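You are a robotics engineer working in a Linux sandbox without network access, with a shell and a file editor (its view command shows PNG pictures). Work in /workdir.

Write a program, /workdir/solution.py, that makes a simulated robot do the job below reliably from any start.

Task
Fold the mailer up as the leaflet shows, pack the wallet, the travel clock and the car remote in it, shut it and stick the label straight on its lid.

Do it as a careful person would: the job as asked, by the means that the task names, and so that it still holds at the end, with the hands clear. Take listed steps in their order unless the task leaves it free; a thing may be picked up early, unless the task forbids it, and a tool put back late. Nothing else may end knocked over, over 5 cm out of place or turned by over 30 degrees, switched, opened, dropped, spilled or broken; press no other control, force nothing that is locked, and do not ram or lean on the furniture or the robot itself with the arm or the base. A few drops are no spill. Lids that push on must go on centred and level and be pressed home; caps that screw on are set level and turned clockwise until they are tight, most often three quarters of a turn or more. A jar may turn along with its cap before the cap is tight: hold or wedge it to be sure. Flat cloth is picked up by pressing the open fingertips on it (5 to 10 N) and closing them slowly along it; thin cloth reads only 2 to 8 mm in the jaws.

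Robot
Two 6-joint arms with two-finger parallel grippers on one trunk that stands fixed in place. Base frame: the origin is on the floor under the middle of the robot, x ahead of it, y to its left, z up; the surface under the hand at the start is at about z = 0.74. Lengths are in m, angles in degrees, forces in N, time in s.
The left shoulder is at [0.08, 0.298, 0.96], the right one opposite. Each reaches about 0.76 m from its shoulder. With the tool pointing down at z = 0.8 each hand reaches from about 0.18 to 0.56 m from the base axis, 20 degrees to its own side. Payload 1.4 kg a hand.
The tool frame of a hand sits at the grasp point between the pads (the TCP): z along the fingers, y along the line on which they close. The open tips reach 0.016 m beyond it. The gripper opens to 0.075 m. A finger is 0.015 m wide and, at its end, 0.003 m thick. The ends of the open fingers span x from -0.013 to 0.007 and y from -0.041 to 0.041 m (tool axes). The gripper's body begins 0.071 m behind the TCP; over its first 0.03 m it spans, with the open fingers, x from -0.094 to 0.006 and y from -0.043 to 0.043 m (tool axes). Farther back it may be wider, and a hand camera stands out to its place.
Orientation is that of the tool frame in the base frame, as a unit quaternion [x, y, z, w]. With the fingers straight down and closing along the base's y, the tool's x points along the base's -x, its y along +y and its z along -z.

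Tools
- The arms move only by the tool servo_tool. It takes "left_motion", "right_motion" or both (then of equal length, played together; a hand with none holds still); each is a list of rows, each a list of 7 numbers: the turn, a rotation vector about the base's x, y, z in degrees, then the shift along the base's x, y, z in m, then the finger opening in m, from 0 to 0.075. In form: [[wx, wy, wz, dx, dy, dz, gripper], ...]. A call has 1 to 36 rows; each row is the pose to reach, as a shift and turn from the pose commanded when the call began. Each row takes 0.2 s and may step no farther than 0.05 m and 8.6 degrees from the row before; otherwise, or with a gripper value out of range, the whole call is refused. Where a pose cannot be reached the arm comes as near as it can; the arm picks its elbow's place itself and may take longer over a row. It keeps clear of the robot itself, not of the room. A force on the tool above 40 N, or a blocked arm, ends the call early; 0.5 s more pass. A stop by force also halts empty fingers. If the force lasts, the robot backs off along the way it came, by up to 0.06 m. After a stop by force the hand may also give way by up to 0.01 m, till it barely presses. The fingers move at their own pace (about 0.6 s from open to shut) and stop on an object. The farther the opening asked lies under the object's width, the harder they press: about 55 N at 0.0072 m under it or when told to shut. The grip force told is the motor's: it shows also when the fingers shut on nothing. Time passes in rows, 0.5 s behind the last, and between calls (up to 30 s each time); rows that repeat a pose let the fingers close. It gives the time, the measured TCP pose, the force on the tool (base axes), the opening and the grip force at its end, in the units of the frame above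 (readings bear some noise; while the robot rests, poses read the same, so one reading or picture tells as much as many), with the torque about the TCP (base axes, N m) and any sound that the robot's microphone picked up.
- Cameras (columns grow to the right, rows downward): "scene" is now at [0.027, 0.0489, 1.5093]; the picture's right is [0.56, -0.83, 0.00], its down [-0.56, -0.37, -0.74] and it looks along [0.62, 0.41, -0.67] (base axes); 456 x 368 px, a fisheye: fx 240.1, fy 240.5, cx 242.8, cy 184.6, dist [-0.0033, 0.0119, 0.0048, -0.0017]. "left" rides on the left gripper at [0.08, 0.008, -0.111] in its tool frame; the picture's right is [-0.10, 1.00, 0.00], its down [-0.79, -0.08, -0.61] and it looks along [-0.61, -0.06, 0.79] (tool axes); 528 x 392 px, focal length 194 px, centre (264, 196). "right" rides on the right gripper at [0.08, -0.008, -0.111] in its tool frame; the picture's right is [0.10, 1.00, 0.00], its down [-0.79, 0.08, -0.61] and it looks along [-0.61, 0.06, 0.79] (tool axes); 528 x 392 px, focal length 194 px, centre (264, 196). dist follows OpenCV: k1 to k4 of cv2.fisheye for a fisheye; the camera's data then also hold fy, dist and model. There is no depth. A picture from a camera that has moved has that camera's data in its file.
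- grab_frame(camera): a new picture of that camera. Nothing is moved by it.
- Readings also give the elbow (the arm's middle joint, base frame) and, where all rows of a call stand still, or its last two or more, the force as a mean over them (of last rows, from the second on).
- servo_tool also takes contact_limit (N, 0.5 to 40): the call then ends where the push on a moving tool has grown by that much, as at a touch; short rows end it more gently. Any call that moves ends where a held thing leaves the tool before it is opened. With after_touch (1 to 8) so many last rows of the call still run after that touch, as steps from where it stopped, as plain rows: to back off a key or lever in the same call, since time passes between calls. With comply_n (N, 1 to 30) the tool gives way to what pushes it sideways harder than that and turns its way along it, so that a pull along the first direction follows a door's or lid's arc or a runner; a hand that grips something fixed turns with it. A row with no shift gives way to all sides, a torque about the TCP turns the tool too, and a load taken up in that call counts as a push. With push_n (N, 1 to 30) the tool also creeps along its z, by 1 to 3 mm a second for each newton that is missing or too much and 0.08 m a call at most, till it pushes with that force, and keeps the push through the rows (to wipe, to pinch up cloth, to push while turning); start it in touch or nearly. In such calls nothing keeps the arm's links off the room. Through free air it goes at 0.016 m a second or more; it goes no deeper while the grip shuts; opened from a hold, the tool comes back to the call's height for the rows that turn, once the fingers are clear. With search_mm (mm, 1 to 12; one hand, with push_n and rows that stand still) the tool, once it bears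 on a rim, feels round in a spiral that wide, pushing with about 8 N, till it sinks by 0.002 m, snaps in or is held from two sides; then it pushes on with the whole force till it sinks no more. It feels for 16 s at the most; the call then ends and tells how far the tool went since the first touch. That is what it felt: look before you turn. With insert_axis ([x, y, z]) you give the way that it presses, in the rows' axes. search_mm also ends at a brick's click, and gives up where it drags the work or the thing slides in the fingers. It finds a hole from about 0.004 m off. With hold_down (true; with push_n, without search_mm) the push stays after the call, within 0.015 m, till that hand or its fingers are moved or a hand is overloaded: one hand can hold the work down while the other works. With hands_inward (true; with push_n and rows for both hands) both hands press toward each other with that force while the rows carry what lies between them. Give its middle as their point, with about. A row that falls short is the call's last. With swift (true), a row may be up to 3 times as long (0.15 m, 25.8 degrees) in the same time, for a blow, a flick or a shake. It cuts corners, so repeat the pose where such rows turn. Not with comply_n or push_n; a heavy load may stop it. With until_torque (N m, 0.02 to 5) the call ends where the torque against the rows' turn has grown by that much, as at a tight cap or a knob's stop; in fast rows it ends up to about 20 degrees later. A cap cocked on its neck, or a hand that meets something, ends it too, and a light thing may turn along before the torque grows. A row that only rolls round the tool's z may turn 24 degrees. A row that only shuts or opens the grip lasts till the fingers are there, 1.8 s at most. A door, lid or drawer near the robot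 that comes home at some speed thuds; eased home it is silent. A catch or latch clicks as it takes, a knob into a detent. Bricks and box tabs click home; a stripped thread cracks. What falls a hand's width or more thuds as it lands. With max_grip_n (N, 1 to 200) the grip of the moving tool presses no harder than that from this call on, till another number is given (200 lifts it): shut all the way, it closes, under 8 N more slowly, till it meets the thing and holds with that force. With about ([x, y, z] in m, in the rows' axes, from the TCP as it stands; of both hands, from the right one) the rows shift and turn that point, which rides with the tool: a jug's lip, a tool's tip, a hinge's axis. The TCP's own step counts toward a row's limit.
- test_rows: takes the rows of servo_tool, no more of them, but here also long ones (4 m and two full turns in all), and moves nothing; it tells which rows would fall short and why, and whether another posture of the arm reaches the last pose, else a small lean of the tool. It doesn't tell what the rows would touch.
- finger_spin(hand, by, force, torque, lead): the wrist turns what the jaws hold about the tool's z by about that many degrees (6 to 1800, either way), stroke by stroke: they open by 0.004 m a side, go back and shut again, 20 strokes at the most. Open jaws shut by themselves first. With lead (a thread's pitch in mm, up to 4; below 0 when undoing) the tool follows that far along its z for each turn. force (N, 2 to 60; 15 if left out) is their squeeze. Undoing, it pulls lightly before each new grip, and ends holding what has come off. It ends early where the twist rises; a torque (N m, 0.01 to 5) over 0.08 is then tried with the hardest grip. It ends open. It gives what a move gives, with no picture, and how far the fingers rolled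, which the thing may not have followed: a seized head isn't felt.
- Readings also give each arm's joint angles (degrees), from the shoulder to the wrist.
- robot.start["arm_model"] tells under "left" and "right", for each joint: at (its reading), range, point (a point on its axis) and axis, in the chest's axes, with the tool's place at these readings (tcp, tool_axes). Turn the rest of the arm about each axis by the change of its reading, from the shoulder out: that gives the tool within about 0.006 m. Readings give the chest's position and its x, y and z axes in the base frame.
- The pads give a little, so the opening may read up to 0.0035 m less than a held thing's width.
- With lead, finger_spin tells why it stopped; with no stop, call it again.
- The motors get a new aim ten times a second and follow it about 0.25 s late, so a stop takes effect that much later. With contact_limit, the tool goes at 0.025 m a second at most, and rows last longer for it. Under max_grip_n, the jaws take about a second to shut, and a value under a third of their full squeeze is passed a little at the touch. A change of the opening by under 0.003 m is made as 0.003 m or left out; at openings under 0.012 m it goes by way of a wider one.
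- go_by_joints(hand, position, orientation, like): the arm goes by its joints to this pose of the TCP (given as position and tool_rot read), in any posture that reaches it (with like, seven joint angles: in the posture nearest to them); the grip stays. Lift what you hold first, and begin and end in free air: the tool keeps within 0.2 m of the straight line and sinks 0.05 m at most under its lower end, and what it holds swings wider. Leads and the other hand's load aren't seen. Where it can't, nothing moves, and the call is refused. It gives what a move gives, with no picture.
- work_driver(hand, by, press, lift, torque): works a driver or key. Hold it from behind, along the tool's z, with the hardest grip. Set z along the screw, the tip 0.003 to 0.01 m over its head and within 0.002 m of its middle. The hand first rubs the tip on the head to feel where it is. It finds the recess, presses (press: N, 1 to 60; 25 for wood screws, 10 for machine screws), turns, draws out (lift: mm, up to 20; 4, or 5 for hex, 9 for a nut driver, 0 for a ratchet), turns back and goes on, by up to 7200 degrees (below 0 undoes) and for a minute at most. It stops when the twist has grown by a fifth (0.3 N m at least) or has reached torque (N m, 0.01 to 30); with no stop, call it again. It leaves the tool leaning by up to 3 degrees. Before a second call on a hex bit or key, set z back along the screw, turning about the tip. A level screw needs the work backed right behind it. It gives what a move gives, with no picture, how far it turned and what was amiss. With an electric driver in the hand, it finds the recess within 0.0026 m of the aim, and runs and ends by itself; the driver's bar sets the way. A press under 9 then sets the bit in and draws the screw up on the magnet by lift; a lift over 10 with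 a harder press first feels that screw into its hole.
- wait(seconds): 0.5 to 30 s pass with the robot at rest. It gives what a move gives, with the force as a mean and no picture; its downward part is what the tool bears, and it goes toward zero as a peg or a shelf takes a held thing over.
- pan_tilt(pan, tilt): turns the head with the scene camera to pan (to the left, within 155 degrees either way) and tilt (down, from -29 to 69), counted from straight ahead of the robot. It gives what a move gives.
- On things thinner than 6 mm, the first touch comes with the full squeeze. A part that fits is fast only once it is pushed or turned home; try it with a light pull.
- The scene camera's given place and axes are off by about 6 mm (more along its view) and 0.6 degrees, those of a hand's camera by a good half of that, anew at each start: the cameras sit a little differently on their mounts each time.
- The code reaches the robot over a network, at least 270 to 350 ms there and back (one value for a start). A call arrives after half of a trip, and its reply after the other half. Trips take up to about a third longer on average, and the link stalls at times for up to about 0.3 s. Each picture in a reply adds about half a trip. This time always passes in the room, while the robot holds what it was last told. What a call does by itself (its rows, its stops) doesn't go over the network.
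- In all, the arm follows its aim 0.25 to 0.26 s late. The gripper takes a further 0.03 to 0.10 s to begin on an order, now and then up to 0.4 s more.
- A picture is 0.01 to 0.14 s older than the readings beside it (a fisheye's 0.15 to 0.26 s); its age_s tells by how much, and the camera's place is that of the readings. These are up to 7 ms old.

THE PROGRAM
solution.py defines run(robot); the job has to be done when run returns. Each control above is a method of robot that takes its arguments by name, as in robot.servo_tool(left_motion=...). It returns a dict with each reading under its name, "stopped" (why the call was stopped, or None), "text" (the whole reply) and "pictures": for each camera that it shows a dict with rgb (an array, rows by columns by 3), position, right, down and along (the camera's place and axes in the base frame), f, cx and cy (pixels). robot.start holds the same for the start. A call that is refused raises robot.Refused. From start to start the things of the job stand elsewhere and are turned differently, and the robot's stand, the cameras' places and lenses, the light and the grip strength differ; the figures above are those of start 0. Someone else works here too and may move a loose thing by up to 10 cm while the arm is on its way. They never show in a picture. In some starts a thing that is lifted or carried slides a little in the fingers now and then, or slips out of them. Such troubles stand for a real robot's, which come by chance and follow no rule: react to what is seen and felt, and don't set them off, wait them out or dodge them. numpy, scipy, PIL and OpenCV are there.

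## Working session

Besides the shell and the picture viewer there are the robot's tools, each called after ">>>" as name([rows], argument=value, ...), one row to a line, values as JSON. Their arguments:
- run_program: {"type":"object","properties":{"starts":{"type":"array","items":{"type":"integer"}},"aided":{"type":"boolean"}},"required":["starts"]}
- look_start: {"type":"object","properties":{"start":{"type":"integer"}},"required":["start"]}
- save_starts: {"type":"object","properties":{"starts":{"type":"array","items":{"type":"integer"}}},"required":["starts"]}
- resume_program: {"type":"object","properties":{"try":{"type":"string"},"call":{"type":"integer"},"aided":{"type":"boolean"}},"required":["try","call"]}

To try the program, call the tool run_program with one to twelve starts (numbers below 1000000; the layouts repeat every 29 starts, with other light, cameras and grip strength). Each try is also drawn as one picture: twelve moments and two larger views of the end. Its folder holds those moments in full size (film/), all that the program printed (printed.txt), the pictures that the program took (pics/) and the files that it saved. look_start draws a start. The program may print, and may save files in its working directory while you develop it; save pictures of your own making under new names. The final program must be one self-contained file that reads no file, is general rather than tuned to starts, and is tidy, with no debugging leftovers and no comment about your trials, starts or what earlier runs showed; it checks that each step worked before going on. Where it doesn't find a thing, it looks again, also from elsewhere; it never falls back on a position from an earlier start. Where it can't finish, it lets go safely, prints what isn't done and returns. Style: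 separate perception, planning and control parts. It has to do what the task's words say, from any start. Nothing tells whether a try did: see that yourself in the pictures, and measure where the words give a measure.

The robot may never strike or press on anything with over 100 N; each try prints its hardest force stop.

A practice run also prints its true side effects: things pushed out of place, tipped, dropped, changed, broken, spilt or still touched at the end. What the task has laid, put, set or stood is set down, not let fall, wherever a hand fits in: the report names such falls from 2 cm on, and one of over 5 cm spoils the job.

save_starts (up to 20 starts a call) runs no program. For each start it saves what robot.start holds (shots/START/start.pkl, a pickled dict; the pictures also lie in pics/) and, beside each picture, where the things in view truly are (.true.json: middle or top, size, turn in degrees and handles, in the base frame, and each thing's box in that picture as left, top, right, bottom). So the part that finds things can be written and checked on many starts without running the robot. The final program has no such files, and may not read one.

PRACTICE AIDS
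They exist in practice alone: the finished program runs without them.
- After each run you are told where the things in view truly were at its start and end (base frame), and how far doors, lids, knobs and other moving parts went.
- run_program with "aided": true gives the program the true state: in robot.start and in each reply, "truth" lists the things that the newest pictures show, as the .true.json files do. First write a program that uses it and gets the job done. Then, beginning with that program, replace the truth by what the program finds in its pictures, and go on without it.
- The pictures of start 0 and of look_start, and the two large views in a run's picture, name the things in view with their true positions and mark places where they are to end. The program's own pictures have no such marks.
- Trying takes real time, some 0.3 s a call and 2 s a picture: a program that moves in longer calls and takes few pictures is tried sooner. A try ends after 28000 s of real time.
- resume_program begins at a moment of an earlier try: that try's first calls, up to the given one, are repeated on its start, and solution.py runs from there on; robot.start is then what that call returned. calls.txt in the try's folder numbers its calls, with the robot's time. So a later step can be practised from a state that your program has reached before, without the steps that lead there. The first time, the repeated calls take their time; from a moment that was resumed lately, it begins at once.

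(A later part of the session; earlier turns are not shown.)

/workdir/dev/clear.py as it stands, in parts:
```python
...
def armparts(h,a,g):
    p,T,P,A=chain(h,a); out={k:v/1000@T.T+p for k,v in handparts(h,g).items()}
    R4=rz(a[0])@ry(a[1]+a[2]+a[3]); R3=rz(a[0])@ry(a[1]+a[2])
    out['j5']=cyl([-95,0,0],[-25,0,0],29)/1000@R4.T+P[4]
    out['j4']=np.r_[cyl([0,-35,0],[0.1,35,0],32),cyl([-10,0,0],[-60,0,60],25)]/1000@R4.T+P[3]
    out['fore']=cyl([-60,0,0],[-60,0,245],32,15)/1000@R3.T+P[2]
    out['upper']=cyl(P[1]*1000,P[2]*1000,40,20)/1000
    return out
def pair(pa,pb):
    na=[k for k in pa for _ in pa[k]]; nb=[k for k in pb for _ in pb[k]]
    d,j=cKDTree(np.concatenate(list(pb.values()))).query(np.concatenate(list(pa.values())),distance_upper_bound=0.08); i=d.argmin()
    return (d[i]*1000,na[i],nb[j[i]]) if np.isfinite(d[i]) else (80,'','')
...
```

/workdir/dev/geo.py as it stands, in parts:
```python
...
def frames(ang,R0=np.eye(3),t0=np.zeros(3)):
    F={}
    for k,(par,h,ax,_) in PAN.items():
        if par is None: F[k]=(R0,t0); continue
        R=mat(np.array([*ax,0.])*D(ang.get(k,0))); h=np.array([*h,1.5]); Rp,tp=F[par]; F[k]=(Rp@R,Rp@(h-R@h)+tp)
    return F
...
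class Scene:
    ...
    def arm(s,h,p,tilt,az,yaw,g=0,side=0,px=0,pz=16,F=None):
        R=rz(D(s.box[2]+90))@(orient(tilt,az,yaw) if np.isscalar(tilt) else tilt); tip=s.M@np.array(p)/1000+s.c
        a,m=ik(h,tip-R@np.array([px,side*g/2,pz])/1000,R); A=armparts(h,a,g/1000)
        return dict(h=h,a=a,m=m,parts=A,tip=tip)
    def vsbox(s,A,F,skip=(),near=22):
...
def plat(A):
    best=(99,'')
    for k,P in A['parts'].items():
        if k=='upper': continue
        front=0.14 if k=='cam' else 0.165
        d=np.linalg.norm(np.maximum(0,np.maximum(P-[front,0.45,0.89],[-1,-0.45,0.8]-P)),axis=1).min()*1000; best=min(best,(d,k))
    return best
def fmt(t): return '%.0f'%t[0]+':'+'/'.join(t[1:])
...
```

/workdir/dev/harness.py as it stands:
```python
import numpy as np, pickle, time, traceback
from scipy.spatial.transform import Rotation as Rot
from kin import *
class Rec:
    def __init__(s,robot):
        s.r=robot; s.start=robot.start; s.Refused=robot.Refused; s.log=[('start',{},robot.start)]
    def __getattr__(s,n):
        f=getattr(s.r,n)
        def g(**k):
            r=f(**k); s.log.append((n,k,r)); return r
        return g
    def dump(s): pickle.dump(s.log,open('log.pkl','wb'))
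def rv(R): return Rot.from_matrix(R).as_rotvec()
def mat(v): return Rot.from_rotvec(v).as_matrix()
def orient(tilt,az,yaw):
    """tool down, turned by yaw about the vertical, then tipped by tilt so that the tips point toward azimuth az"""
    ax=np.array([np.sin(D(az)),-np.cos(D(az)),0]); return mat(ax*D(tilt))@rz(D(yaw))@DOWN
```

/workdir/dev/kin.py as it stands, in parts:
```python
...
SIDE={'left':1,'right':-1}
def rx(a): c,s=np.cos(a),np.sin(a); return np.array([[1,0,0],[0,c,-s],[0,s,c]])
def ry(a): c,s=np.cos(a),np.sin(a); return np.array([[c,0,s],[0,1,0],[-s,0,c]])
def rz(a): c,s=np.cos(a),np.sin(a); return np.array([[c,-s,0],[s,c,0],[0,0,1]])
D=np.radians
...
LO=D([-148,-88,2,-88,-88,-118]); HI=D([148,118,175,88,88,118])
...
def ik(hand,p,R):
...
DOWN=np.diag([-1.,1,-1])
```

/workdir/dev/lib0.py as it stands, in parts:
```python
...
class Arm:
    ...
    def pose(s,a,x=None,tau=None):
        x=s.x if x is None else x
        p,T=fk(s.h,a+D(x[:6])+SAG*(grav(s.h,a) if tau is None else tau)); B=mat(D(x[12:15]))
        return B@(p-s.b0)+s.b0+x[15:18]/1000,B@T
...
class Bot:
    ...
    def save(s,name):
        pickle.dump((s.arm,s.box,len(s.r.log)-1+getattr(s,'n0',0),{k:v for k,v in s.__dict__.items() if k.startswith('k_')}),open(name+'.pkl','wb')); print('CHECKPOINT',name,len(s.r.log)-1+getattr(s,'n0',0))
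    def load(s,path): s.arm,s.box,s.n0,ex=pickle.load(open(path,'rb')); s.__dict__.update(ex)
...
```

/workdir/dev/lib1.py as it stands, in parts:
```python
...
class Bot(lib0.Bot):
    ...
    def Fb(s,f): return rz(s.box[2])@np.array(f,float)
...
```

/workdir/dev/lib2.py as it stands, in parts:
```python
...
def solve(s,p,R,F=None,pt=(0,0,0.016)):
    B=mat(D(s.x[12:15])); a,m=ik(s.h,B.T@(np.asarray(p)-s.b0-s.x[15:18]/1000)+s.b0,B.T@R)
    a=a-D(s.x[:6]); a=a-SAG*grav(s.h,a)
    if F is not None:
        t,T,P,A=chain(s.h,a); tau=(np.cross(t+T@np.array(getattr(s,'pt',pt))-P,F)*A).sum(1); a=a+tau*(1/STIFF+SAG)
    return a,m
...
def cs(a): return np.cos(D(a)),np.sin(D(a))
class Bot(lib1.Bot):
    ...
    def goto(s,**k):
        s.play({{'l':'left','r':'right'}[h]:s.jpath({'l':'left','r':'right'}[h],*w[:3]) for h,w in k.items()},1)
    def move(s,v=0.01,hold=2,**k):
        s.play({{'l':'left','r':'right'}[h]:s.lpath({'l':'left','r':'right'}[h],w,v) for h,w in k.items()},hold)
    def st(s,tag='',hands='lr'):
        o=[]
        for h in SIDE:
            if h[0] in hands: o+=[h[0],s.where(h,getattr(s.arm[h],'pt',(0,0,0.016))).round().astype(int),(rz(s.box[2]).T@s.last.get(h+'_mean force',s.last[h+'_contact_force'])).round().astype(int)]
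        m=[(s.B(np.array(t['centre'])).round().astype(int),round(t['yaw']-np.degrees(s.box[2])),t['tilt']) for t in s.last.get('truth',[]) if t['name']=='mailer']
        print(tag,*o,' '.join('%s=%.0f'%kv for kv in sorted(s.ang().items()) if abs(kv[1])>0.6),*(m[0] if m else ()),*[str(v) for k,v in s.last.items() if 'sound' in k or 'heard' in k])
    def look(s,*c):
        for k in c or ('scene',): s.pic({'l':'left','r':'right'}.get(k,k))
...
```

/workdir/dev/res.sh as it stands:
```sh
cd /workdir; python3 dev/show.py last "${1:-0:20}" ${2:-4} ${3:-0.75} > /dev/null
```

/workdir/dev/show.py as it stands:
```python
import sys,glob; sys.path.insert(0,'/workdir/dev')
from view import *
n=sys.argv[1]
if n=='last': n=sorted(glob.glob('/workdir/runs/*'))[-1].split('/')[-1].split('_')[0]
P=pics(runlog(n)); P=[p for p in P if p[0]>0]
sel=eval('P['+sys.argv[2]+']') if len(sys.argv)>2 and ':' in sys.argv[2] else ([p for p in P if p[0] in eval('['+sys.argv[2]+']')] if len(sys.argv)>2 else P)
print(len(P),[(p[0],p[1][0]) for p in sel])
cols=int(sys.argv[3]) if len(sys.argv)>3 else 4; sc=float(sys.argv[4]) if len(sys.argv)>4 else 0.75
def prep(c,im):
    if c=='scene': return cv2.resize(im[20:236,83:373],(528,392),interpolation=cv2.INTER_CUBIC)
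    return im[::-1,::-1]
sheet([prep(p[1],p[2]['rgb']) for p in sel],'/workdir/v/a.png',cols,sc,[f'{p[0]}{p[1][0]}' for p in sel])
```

View /workdir/v/b.png

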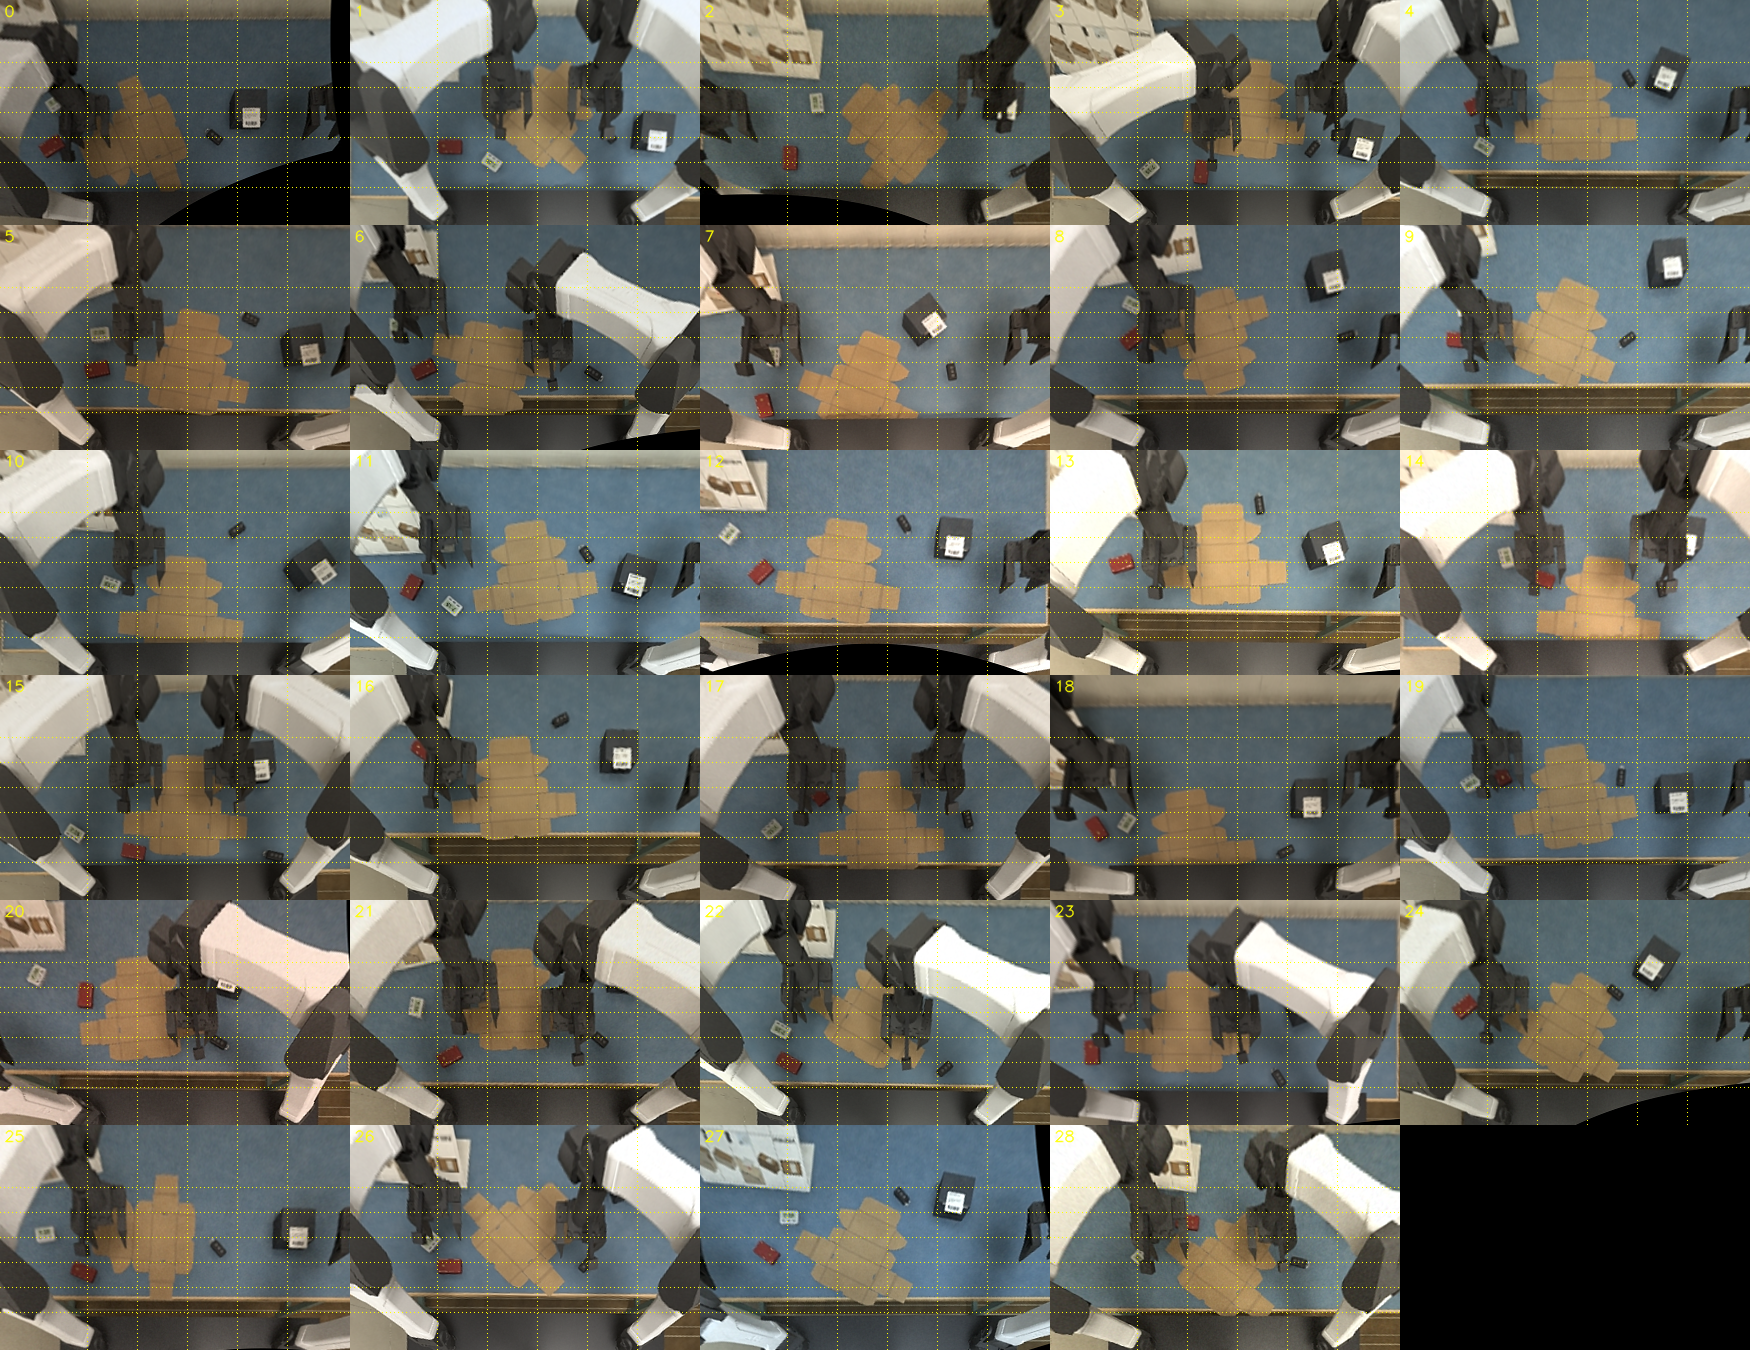

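```bash
cd /workdir; cat >> dev/geo.py <<'E'
def ori(fwd,side,yaw,head=0):
    """yaw about the vertical, then leaning to the right by side, then tips forward by fwd, then turned by head"""
    return rz(D(head))@ry(-D(fwd))@rx(D(side))@rz(D(yaw))@DOWN if False else rz(D(head))@ry(-D(fwd))@rx(D(side))@rz(D(yaw))@DOWN
def check(boxes,steps):
    """steps: (tag, frames, [(hand, p, R, g, side, pz, skip)...])"""
    for tag,F,hands in steps:
        worst={}
        for box in boxes:
            S=Scene(box); A=[S.arm(h,p,R,0,0,g,sd,0,pz) for h,p,R,g,sd,pz,_ in hands]
            def put(k,v): worst[k]=min(worst.get(k,(1e9,)),v)
            for a,hh in zip(A,hands):
                lim=np.minimum(a['a']-LO,HI-a['a']); j=lim.argmin()
                put(a['h'][0]+'m',(np.degrees(a['m']),'J%d'%(j+1) if lim[j]<=a['m']+1e-9 else 'far')); put(a['h'][0]+'p',plat(a)); put(a['h'][0]+'b',S.vsbox(a,F,hh[6],28))
            if len(A)>1: put('aa',pair(A[0]['parts'],A[1]['parts']))
        print(tag,*[k+'='+fmt(v) for k,v in worst.items() if v[0]<(40 if k!='aa' else 100)])
E
sed -i 's/ if False else .*//' dev/geo.py
cat > dev/d1.py <<'E'
import sys,itertools; sys.path.insert(0,'/workdir/dev')
from geo import *
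print(ori(20,0,90)[:,2],ori(0,20,90)[:,2],orient(20,90,90)[:,2])
def mirrorF(th,fw=0):
    R=rx(-D(th)); h=np.array([0,49,1.5]); return frames({'bw':th,'fw':fw},R,h-R@h)
boxes=[(0.40,0.0,-90),(0.40,0.13,-90),(0.46,0.0,-90),(0.46,0.1,-90)]
for Lo in (ori(0,-40,-90),ori(5,-45,-90)):
  L=('left',(15,95,3),Lo,0,0,16,('bw','l'))
  check(boxes,[(th,mirrorF(th),[L,('right',(x,49-170*np.cos(D(th)),170*np.sin(D(th))),ori(t,sd,90),50,1,16-s,('fw',))]) for th,t,s,sd,x in ((0,12,0,0,28),(15,15,0,5,28),(30,22,5,15,35),(45,28,15,30,45),(60,30,15,35,50),(75,30,15,35,50))])
E
time python3 dev/d1.py
```

```text
[ 0.34202014  0.         -0.93969262] [ 0.          0.34202014 -0.93969262] [ 2.09426937e-17  3.42020143e-01 -9.39692621e-01]
0 lm=8:far lb=17:f+/bw rm=28:far rb=22:f-/base aa=60:fore/j5
15 lm=8:far lb=17:f+/bw rm=38:far rb=25:f+/fw aa=44:fore/j5
30 lm=8:far lb=17:f+/bw rb=26:f+/fw aa=55:upper/j5
45 lm=8:far lb=17:f+/bw rb=20:f+/fw aa=70:rail/f-
60 lm=8:far lb=17:f+/bw rb=18:f+/fw aa=46:rail/f-
75 lm=8:far lb=16:rail/base rb=18:f+/fw aa=42:rail/f-
0 lm=23:far lb=14:f-/bw rm=28:far rb=22:f-/base aa=60:fore/j5
15 lm=23:far lb=14:f-/bw rm=38:far rb=25:f+/fw aa=45:fore/j5
30 lm=23:far lb=14:f-/bw rb=26:f+/fw aa=64:fore/j5
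45 lm=23:far lb=14:f-/bw rb=20:f+/fw aa=62:rail/f-
60 lm=23:far lb=14:f-/bw rb=18:f+/fw aa=47:rail/f-
75 lm=23:far lb=9:rail/base rb=18:f+/fw aa=45:rail/f+
real	0m1.033s
user	0m1.196s
sys	0m0.024s
```

```bash
cd /workdir; cat > dev/lib3.py <<'E'
from lib2 import *
import lib2
from geo import ori, frames, on
class Bot(lib2.Bot):
    def P(s,p,R,g=0,F=(0,0,0),side=0,d=0,px=0):
        pt=np.array((px/1000,side*g/2000,0.016-d/1000)); R=rz(s.box[2]+np.pi/2)@R
        return s.W(p)-R@pt,R,g/1000,s.Fb(F),pt
    def tr(s,name='mailer'):
        for t in s.last.get('truth',[]):
            if t['name']==name: return t
E
cat > solution.py <<'E'
import sys; sys.path.insert(0,'/workdir/dev')
from lib3 import *
def run(robot):
    b=Bot(robot); b.load('/workdir/runs/005_start11/cal.pkl'); P=b.P
    try:
        H=lambda z,F=(0,0,0): P([15,95,z],ori(3,-38,-90),0,F,px=5)
        Q=lambda y,z,F=(0,0,0),t=12,sd=0,x=28,d=0: P([x,y,z],ori(t,sd,90),50,F,1,d)
        def A(a):
            c,s=cs(a); I=lambda v: np.interp(a,[0,15,30,45,60,75],v)
            n=I([8,8,4,1,0,0]); f=min(1.7,0.5+a*0.12)
            return Q(49-169.7*c,0.5+169.7*s,(0,n*c+f*s,f*c-n*s),I([12,15,22,28,30,30]),I([0,3,15,30,35,35]),I([28,28,35,45,50,50]),I([0,0,6,15,15,15]))
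        b.goto(l=H(60),r=Q(-130,90))
        b.move(l=[H(3),H(3,[0,0,-20])],r=[Q(-127,10),Q(-127,1),Q(-127,1,(0,0,-1.5))]); b.st('down')
        b.move(0.002,r=[Q(-123,0,(0,2,-1.5)),Q(-120,0,(0,4,-3)),Q(-120,0,(0,8,-3))],l=[H(3,[0,0,-20])]*3+[H(3,[0,-4,-20])]); b.st('on')
        for a0,a1 in ((0,5),(5,15),(15,30),(30,45),(45,60),(60,75)):
            b.move(0.004 if a0<15 else 0.008,r=[A(a) for a in np.linspace(a0,a1,4)]); b.st(a1)
            if a1 in(15,30,45,75): b.look('r')
        b.move(0.008,r=[A(65),A(55)],l=[H(3,[0,0,-20])]); b.look('r','scene'); b.st('off'); b.save('prised')
    finally: b.r.dump()
E
```

```text
(no output)
```

>>> resume_program(try="005_start11", call=25, aided=true)

```text
start 11: the program ran to its end; ended at 91 s after 16 calls; force stops 0; side effects: post box back is still touched; picture: runs/023_start11/film.png
truly, at the start (base frame, m): mailer middle [0.388, 0.004, 0.741], turned -81.0 degrees; wallet middle [0.401, 0.49, 0.748], turned 153.0 degrees; mailer inside top [0.392, 0.005, 0.743], turned -81.0 degrees; travel clock middle [0.325, 0.33, 0.748], turned 50.0 degrees; car remote middle [0.535, -0.195, 0.748], turned 34.0 degrees; label middle [0.376, -0.354, 0.815], turned -106.0 degrees; mailer left inner wall middle [0.355, 0.213, 0.741], turned to -0.0 degrees (shut 90.0, open 0.0); mailer left wall top middle [0.361, 0.175, 0.741], turned to -0.0 degrees (shut 90.0, open 0.0); mailer left outer wall middle [0.367, 0.137, 0.741], turned to -0.0 degrees (shut 90.0, open 0.0); label feeder middle [0.422, -0.367, 0.777], turned -106.0 degrees; mailer left back ear middle [0.451, 0.133, 0.741], turned to 0.0 degrees (shut 90.0, open 0.0); mailer left front ear middle [0.288, 0.107, 0.741], turned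 to -0.0 degrees (shut 90.0, open 0.0); mailer left lid wing middle [0.534, 0.142, 0.741], turned to 0.0 degrees (shut 90.0, open 0.0); mailer back wall middle [0.471, 0.018, 0.741], turned to -0.0 degrees (shut 90.0, open 0.0); mailer front wall middle [0.305, -0.009, 0.741], turned to 0.0 degrees (shut 90.0, open 0.0); mailer lid middle [0.553, 0.031, 0.741], turned to -0.0 degrees (shut 90.0, open 0.0)
truly, at the end (base frame, m): mailer middle [0.388, 0.004, 0.742], turned -81.0 degrees; wallet middle [0.401, 0.49, 0.748], turned 153.0 degrees; mailer inside top [0.392, 0.005, 0.743], turned -81.0 degrees; travel clock middle [0.325, 0.33, 0.748], turned 50.0 degrees; mailer back wall middle [0.471, 0.018, 0.741], turned to 0.2 degrees (shut 90.0, open 0.0); mailer lid middle [0.553, 0.031, 0.742], turned to 0.1 degrees (shut 90.0, open 0.0); mailer left back ear middle [0.451, 0.132, 0.742], turned to 0.0 degrees (shut 90.0, open 0.0); mailer right lid wing middle [0.57, -0.081, 0.742], turned to 0.1 degrees (shut 90.0, open 0.0); mailer left lid wing middle [0.534, 0.142, 0.742], turned to 0.0 degrees (shut 90.0, open 0.0); mailer right outer wall middle [0.409, -0.128, 0.742], turned to 0.1 degrees (shut 90.0, open 0.0); mailer tuck flap middle [0.631, 0.043, 0.742], turned to -0.0 degrees (shut 90.0, open 0.0); mailer left outer wall middle [0.367, 0.137, 0.742], turned to 0.1 degrees (shut 90.0, open 0.0); mailer front wall middle [0.305, -0.009, 0.742], turned to -0.4 degrees (shut 90.0, open 0.0); mailer right front ear middle [0.324, -0.124, 0.742], turned to -0.1 degrees (shut 90.0, open 0.0); mailer left wall top middle [0.361, 0.175, 0.742], turned to -0.0 degrees (shut 90.0, open 0.0); mailer left front ear middle [0.288, 0.106, 0.742], turned to -0.1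 degrees (shut 90.0, open 0.0)
truly, parts that move: mailer left inner wall turns from 90 (shut) to 0 (open) degrees: -0 at the start, -0 to -0 on the way, -0 at the end; mailer left wall top turns from 90 (shut) to 0 (open) degrees: -0 at the start, -0 to -0 on the way, -0 at the end; mailer left outer wall turns from 90 (shut) to 0 (open) degrees: -0 at the start, -0 to 0.1 on the way, 0.1 at the end; mailer left back ear turns from 90 (shut) to 0 (open) degrees: 0 at the start, 0 to 0 on the way, 0 at the end; mailer left front ear turns from 90 (shut) to 0 (open) degrees: -0 at the start, -0.1 to -0 on the way, -0.1 at the end; mailer left lid wing turns from 90 (shut) to 0 (open) degrees: 0 at the start, 0 to 0 on the way, 0 at the end; mailer back wall turns from 90 (shut) to 0 (open) degrees: -0 at the start, -0 to 12.5 on the way, 0.2 at the end; mailer front wall turns from 90 (shut) to 0 (open) degrees: 0 at the start, -0.4 to 6.6 on the way, -0.4 at the end
down l [11 88 -2] [-2 -2 23] r [  29 -128    1] [ 0 -1  3]  [0 0 2] 0 0
on l [13 84 -4] [-4  0 24] r [  30 -116    1] [ 0 -8  2]  [0 0 2] 0 0
5 l [13 84 -4] [-3  0 24] r [  30 -115   18] [-1 -6 -2] bw=5 fw=2 row=1 [0 0 5] 0 5
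15 l [13 84 -4] [-3  0 24] r [  30 -109   47] [-1 -6 -2] bw=12 fw=7 row=2 [-1  1 12] 0 13
30 l [13 84 -4] [-4  0 24] r [ 33 -78  95] [-3  2 -1]  [0 0 2] 0 0
45 l [13 84 -4] [-3  0 24] r [ 44 -61 128] [-2  2  0]  [0 0 2] 0 0
60 l [13 84 -4] [-3  1 24] r [ 48 -26 157] [ 1 -3  0]  [0 0 2] 0 0
75 l [13 84 -4] [-3  0 23] r [ 50  15 173] [ 1 -4 -1]  [0 0 2] 0 0
off l [13 88 -2] [-3 -3 24] r [ 47 -38 148] [ 0  1 -1]  [0 0 2] 0 0
CHECKPOINT prised 41
```

```bash
cd /workdir; sh dev/res.sh 0:6 3 1
```

```text
(no output)
```

View /workdir/v/a.png

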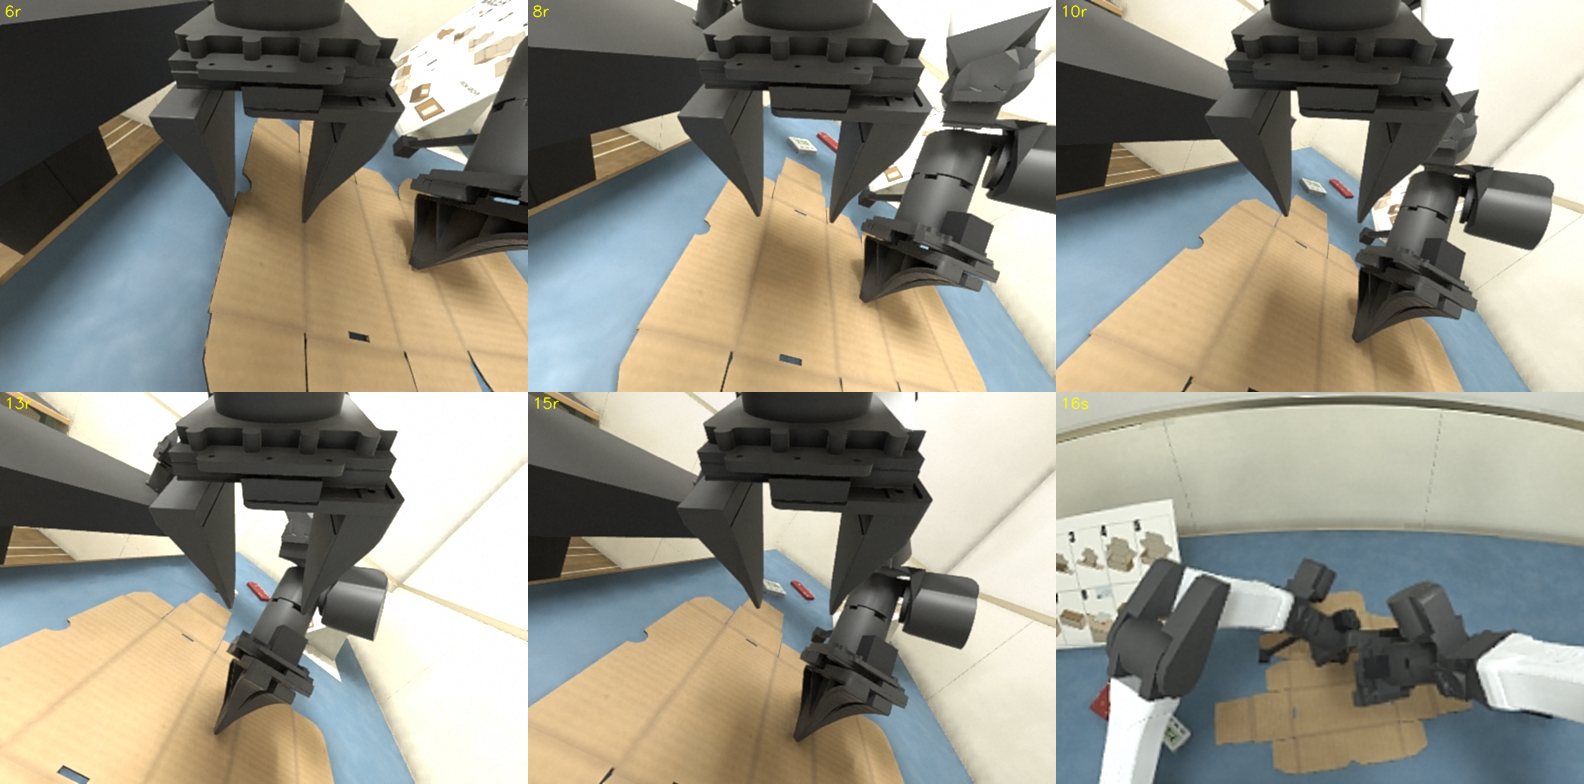

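```bash
cd /workdir; cat > solution.py <<'E'
import sys; sys.path.insert(0,'/workdir/dev')
from lib3 import *
def run(robot):
    b=Bot(robot); b.load('/workdir/runs/005_start11/cal.pkl'); P=b.P
    try:
        H=lambda z,F=(0,0,0): P([15,100,z],ori(3,-35,-90),0,F,px=5)
        Q=lambda y,z,F=(0,0,0),t=12,sd=0,x=28,d=0: P([x,y,z],ori(t,sd,90),50,F,1,d)
        def A(a,n=8,r=169.7):
            c,s=cs(a); f=min(1.7,0.5+a*0.12)*n/8
            return Q(49-r*c,0.5+r*s,(0,n*c+f*s,f*c-n*s))
        def U(a,d=18,r=169.7):
            c,s=cs(a); I=lambda v: np.interp(a,[20,35,50,75],v)
            return Q(49-r*c,0.5+r*s,(0,1.6*s,1.6*c) if r<170 else (0,0,0),30,I([0,15,32,35]),I([28,35,45,50]),d)
        b.goto(l=H(60),r=Q(-130,90))
        b.move(l=[H(3),H(3,[0,0,-20])],r=[Q(-127,10),Q(-127,1),Q(-127,1,(0,0,-1.5))]); b.st('down')
        b.move(0.002,r=[Q(-123,0,(0,2,-1.5)),Q(-120,0,(0,4,-3)),Q(-120,0,(0,8,-3))],l=[H(3,[0,0,-20])]*3+[H(3,[0,-4,-20])]); b.st('on')
        for a0,a1 in ((0,15),(15,25),(25,38)):
            b.move(0.005,r=[A(a) for a in np.linspace(a0,a1,4)]); b.st(a1)
        b.move(0.008,r=[A(30,6),A(24,3),A(22,0),A(22,0,190)],l=[H(3,[0,0,-20])]); b.st('off'); b.look('r')
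        b.move(0.008,r=[U(17,18,195),U(17,18,171)]); b.st('under'); b.look('r')
        for a0,a1 in ((20,40),(40,60),(60,75)):
            b.move(0.01,r=[U(a) for a in np.linspace(a0,a1,4)]); b.st(a1); b.look('r')
        b.move(0.008,r=[U(65),U(55)]); b.look('r'); b.st('off'); b.save('prised')
    finally: b.r.dump()
E
```

```text
(no output)
```

>>> resume_program(try="005_start11", call=25, aided=true)

```text
start 11: the program crashed; ended at 73 s after 5 calls; force stops 0; side effects: post box front is still touched; post box back is still touched; picture: runs/024_start11/film.png
truly, at the start (base frame, m): mailer middle [0.388, 0.004, 0.741], turned -81.0 degrees; wallet middle [0.401, 0.49, 0.748], turned 153.0 degrees; mailer inside top [0.392, 0.005, 0.743], turned -81.0 degrees; travel clock middle [0.325, 0.33, 0.748], turned 50.0 degrees; car remote middle [0.535, -0.195, 0.748], turned 34.0 degrees; label middle [0.376, -0.354, 0.815], turned -106.0 degrees; mailer left inner wall middle [0.355, 0.213, 0.741], turned to -0.0 degrees (shut 90.0, open 0.0); mailer left wall top middle [0.361, 0.175, 0.741], turned to -0.0 degrees (shut 90.0, open 0.0); mailer left outer wall middle [0.367, 0.137, 0.741], turned to -0.0 degrees (shut 90.0, open 0.0); label feeder middle [0.422, -0.367, 0.777], turned -106.0 degrees; mailer left back ear middle [0.451, 0.133, 0.741], turned to 0.0 degrees (shut 90.0, open 0.0); mailer left front ear middle [0.288, 0.107, 0.741], turned to -0.0 degrees (shut 90.0, open 0.0); mailer left lid wing middle [0.534, 0.142, 0.741], turned to 0.0 degrees (shut 90.0, open 0.0); mailer back wall middle [0.471, 0.018, 0.741], turned to -0.0 degrees (shut 90.0, open 0.0); mailer front wall middle [0.305, -0.009, 0.741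], turned to 0.0 degrees (shut 90.0, open 0.0); mailer lid middle [0.553, 0.031, 0.741], turned to -0.0 degrees (shut 90.0, open 0.0)
truly, at the end (base frame, m): mailer middle [0.389, 0.005, 0.754], turned -81.0 degrees; wallet middle [0.401, 0.49, 0.748], turned 153.0 degrees; mailer inside top [0.394, 0.005, 0.754], turned -81.0 degrees; travel clock middle [0.325, 0.33, 0.748], turned 50.0 degrees; car remote middle [0.535, -0.195, 0.748], turned 34.0 degrees; mailer back wall middle [0.472, 0.018, 0.742], turned to 13.9 degrees (shut 90.0, open 0.0); mailer front wall middle [0.31, -0.008, 0.778], turned to 7.3 degrees (shut 90.0, open 0.0); mailer lid middle [0.553, 0.031, 0.741], turned to 0.2 degrees (shut 90.0, open 0.0); mailer right front ear middle [0.33, -0.123, 0.778], turned to -0.0 degrees (shut 90.0, open 0.0); mailer right back ear middle [0.488, -0.098, 0.742], turned to 0.1 degrees (shut 90.0, open 0.0); mailer right lid wing middle [0.57, -0.081, 0.742], turned to 0.1 degrees (shut 90.0, open 0.0); mailer left back ear middle [0.452, 0.132, 0.742], turned to 0.0 degrees (shut 90.0, open 0.0); mailer left lid wing middle [0.534, 0.142, 0.742], turned to 0.0 degrees (shut 90.0, open 0.0); mailer left front ear middle [0.293, 0.107, 0.778], turned to -0.0 degrees (shut 90.0, open 0.0); mailer right outer wall middle [0.411, -0.128, 0.754], turned to 1.1 degrees (shut 90.0, open 0.0); mailer tuck flap middle [0.632, 0.043, 0.742], turned to -0.0 degrees (shut 90.0, open 0.0)
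truly, parts that move: mailer left inner wall turns from 90 (shut) to 0 (open) degrees: -0 at the start, -0 to -0 on the way, -0 at the end; mailer left wall top turns from 90 (shut) to 0 (open) degrees: -0 at the start, -0 to -0 on the way, -0 at the end; mailer left outer wall turns from 90 (shut) to 0 (open) degrees: -0 at the start, -0 to -0 on the way, -0 at the end; mailer left back ear turns from 90 (shut) to 0 (open) degrees: 0 at the start, 0 to 0 on the way, 0 at the end; mailer left front ear turns from 90 (shut) to 0 (open) degrees: -0 at the start, -0 to -0 on the way, -0 at the end; mailer left lid wing turns from 90 (shut) to 0 (open) degrees: 0 at the start, 0 to 0 on the way, 0 at the end; mailer back wall turns from 90 (shut) to 0 (open) degrees: -0 at the start, -0 to 13.9 on the way, 13.9 at the end; mailer front wall turns from 90 (shut) to 0 (open) degrees: 0 at the start, 0 to 7.3 on the way, 7.3 at the end
down l [12 94 -2] [-2 -2 23] r [  30 -129    1] [ 0 -1  2]  [0 0 2] 0 0
on l [13 89 -4] [-3  1 23] r [  29 -116    2] [-1 -7  2]  [0 0 2] 0 0
15 l [13 89 -4] [-3  1 24] r [  30 -109   46] [-1 -7 -1] bw=12 fw=7 row=1 [-1  1 12] 0 13
NOTE right hand out of reach, approached as far as the arm can row 3 (row 3: the arm would meet the other arm; short by 0.003 m and 0.0 degrees)
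Traceback (most recent call last):
  File "solution.py", line 18, in run
    b.move(0.005,r=[A(a) for a in np.linspace(a0,a1,4)]); b.st(a1)
    ~~~~~~^^^^^^^^^^^^^^^^^^^^^^^^^^^^^^^^^^^^^^^^^^^^^^
  File "/workdir/dev/lib2.py", line 25, in move
    s.play({{'l':'left','r':'right'}[h]:s.lpath({'l':'left','r':'right'}[h],w,v) for h,w in k.items()},hold)
    ~~~~~~^^^^^^^^^^^^^^^^^^^^^^^^^^^^^^^^^^^^^^^^^^^^^^^^^^^^^^^^^^^^^^^^^^^^^^^^^^^^^^^^^^^^^^^^^^^^^^^^^^
  File "/workdir/dev/lib1.py", line 15, in play
    return super().play(out,hold,**kw)
           ~~~~~~~~~~~~^^^^^^^^^^^^^^^
  File "/workdir/dev/lib0.py", line 62, in play
    if 'out of reach' in k: raise RuntimeError(k)
                            ^^^^^^^^^^^^^^^^^^^^^
RuntimeError: right hand out of reach, approached as far as the arm can
```

```bash
cd /workdir; sh dev/res.sh 0:6 3 0.8
```

```text
Traceback (most recent call last):
  File "/workdir/dev/show.py", line 12, in <module>
    sheet([prep(p[1],p[2]['rgb']) for p in sel],'/workdir/v/a.png',cols,sc,[f'{p[0]}{p[1][0]}' for p in sel])
    ~~~~~^^^^^^^^^^^^^^^^^^^^^^^^^^^^^^^^^^^^^^^^^^^^^^^^^^^^^^^^^^^^^^^^^^^^^^^^^^^^^^^^^^^^^^^^^^^^^^^^^^^^
  File "/workdir/dev/view.py", line 14, in sheet
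    h=max(i.shape[0] for i in ims); w=max(i.shape[1] for i in ims); rows=(len(ims)+cols-1)//cols
ValueError: max() iterable argument is empty
```

View /workdir/v/a.png

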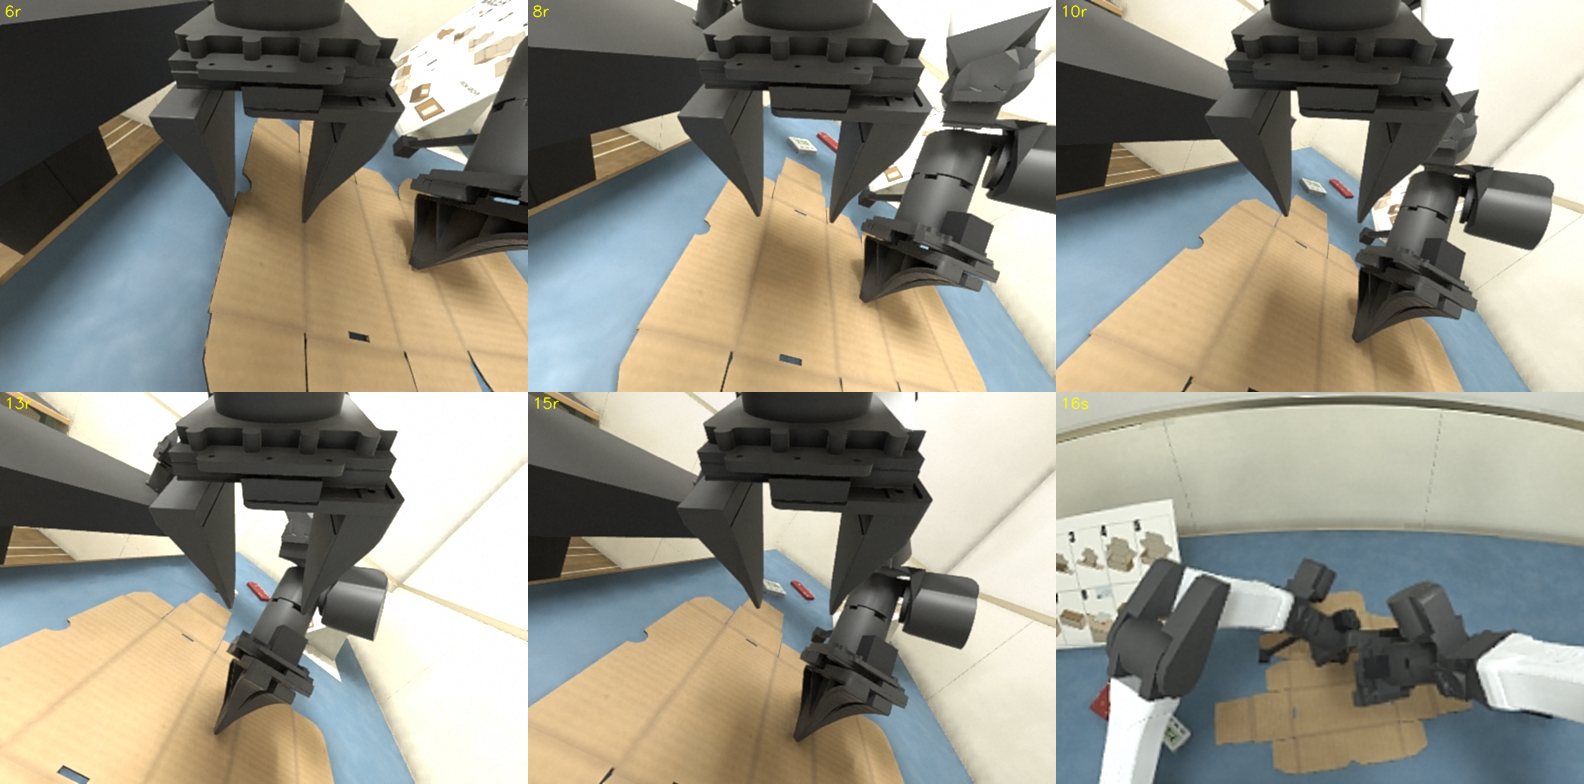

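```bash
cd /workdir; cat > dev/res.sh <<'E'
cd /workdir; rm -f v/a.png; python3 dev/show.py last "${1:-0:20}" ${2:-4} ${3:-0.75} 2>&1 >/dev/null | tail -1
E
cat > dev/lib3.py <<'E'
from lib2 import *
import lib2, lib0, geo
from geo import ori, frames, on, fmt
DRY=[None]
class Bot(lib2.Bot):
    exp=None; skip=()
    def __init__(s,robot):
        if robot is not None: return super().__init__(robot)
        s.r=type('R',(),{'dump':lambda s:0,'log':[]})(); s.worst={}
    def load(s,path):
        super().load(path)
        if DRY[0] is not None:
            old=s.box.copy(); s.box=np.array([*DRY[0][:2],D(DRY[0][2])]); M=rz(s.box[2]-old[2]); sh=lambda p: M@(p-[*old[:2],0])+[*s.box[:2],0]
            for h,A in s.arm.items():
                if A.goal[0][2]<0.97 and abs(A.goal[0][1])<0.3: A.goal=(sh(A.goal[0]),M@A.goal[1]); A.des=A.cmd=A.solve(*A.goal)[0]
    def P(s,p,R,g=0,F=(0,0,0),side=0,d=0,px=0):
        pt=np.array((px/1000,side*g/2000,0.016-d/1000)); R=rz(s.box[2]+np.pi/2)@R
        return s.W(p)-R@pt,R,g/1000,s.Fb(F),pt
    def tr(s,name='mailer'):
        for t in s.last.get('truth',[]):
            if t['name']==name: return t
    def play(s,paths,hold=1,**kw):
        if DRY[0] is None: return super().play(paths,hold,**kw)
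        S=geo.Scene([*s.box[:2],np.degrees(s.box[2])]); n=max(map(len,paths.values()))
        def put(k,v): s.worst[k]=min(s.worst.get(k,(1e9,)),v)
        for i in sorted({*range(0,n,3),n-1}):
            A={}
            for h,v in paths.items(): it=v[min(i,len(v)-1)]; s.arm[h].cmd,s.arm[h].g=it[:2]; s.arm[h].des=it[2] if len(it)>2 else it[0]
            for h in SIDE:
                a=s.arm[h].cmd; A[h]=dict(h=h,a=a,parts=geo.armparts(h,a,s.arm[h].g))
                if h not in paths: continue
                lim=np.minimum(a-LO,HI-a); put(h[0]+'m',(np.degrees(lim.min()),'J%d'%(lim.argmin()+1))); put(h[0]+'p',geo.plat(A[h]))
                if a[2]<D(30): put(h[0]+'e',(np.degrees(a[2])-14,'far'))
            put('aa',geo.pair(A['left']['parts'],A['right']['parts']))
            if s.exp is not None:
                F=s.exp(i/max(1,n-1)) if callable(s.exp) else s.exp; F=F if 'base' in F else frames(F)
                for h in SIDE:
                    p,R=s.arm[h].pose(getattr(s.arm[h],'des',s.arm[h].cmd)); a=ik(h,p,R)[0]
                    put(h[0]+'b',S.vsbox(dict(h=h,a=a,parts=geo.armparts(h,a,s.arm[h].g),tip=p+R@[0,0,0.016]),F,s.skip,28))
    def st(s,tag='',hands='lr'):
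        if DRY[0] is None: return super().st(tag,hands)
        o=[k+'='+fmt(v) for k,v in s.worst.items() if v[0]<{'a':20,'m':6,'e':8,'p':10,'b':8}[k[1]]]; s.worst={}
        if o: print('  ',tag,*o)
    def look(s,*c):
        if DRY[0] is None: super().look(*c)
    def save(s,n):
        if DRY[0] is None: super().save(n)
    def retrue(s):
        if DRY[0] is None: super().retrue()
E
cat > dev/dry.py <<'E'
import sys; sys.path.insert(0,'/workdir/dev'); sys.path.insert(0,'/workdir')
import lib3, solution
for box in eval(sys.argv[1]) if len(sys.argv)>1 else [(0.388,0.004,-81),(0.40,0.0,-90),(0.40,0.13,-90),(0.46,0.0,-90),(0.46,0.1,-90)]:
    print(box); lib3.DRY[0]=box; solution.run(None)
E
cat > solution.py <<'E'
import sys; sys.path.insert(0,'/workdir/dev')
from lib3 import *
def run(robot):
    b=Bot(robot); b.load('/workdir/runs/005_start11/cal.pkl'); P=b.P
    try:
        H=lambda z,F=(0,0,0): P([15,100,z],ori(3,-35,-90),0,F,px=5)
        Q=lambda y,z,F=(0,0,0),t=12,sd=8,x=32,d=0: P([x,y,z],ori(t,sd,90),50,F,1,d,5)
        def A(a,n=8,r=169.7):
            c,s=cs(a); f=min(1.7,0.5+a*0.12)*n/8; I=lambda v: np.interp(a,[2,20,38],v)
            return Q(49-r*c,0.5+r*s,(0,n*c+f*s,f*c-n*s),I([12,22,25]),I([8,22,30]))
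        def U(a,d=18,r=169.7):
            c,s=cs(a); I=lambda v: np.interp(a,[20,35,50,75],v)
            return Q(49-r*c,0.5+r*s,(0,1.6*s,1.6*c) if r<170 else (0,0,0),30,I([20,25,32,35]),I([40,45,50,50]),d)
        b.goto(l=H(60),r=Q(-130,90))
        b.move(l=[H(3),H(3,[0,0,-20])],r=[Q(-127,10),Q(-127,1),Q(-127,1,(0,0,-1.5))]); b.st('down')
        b.move(0.002,r=[Q(-123,0,(0,2,-1.5)),Q(-120,0,(0,4,-3)),Q(-120,0,(0,8,-3))],l=[H(3,[0,0,-20])]*3+[H(3,[0,-4,-20])]); b.st('on')
        for a0,a1 in ((0,15),(15,25),(25,38)):
            b.move(0.005,r=[A(a) for a in np.linspace(a0,a1,4)]); b.st(a1)
        b.move(0.008,r=[A(30,6),A(24,3),A(22,0),A(22,0,190)],l=[H(3,[0,0,-20])]); b.st('off'); b.look('r')
        b.move(0.008,r=[U(17,18,195),U(17,18,171)]); b.st('under'); b.look('r')
        for a0,a1 in ((20,40),(40,60),(60,75)):
            b.move(0.01,r=[U(a) for a in np.linspace(a0,a1,4)]); b.st(a1); b.look('r')
        b.move(0.008,r=[U(65),U(55)]); b.look('r'); b.st('off'); b.save('prised')
    finally: b.r.dump()
E
time python3 dev/dry.py
```

```text
(0.388, 0.004, -81)
   on aa=19:rail/f-
   15 aa=18:rail/f-
   under rp=6:rail
(0.4, 0.0, -90)
   15 aa=20:rail/f-
(0.4, 0.13, -90)
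   on aa=18:rail/f-
   15 aa=15:rail/f-
(0.46, 0.0, -90)
UNREACHABLE left [ 0.559 -0.01   0.816] [-27.053  80.04   13.953  66.224  29.851  59.996]
   down le=-0:far
   on aa=10:fore/j5
   15 aa=7:fore/j5
(0.46, 0.1, -90)
   on aa=15:fore/j5
   15 aa=8:fore/j5
real	0m1.939s
user	0m1.989s
sys	0m0.072s
```

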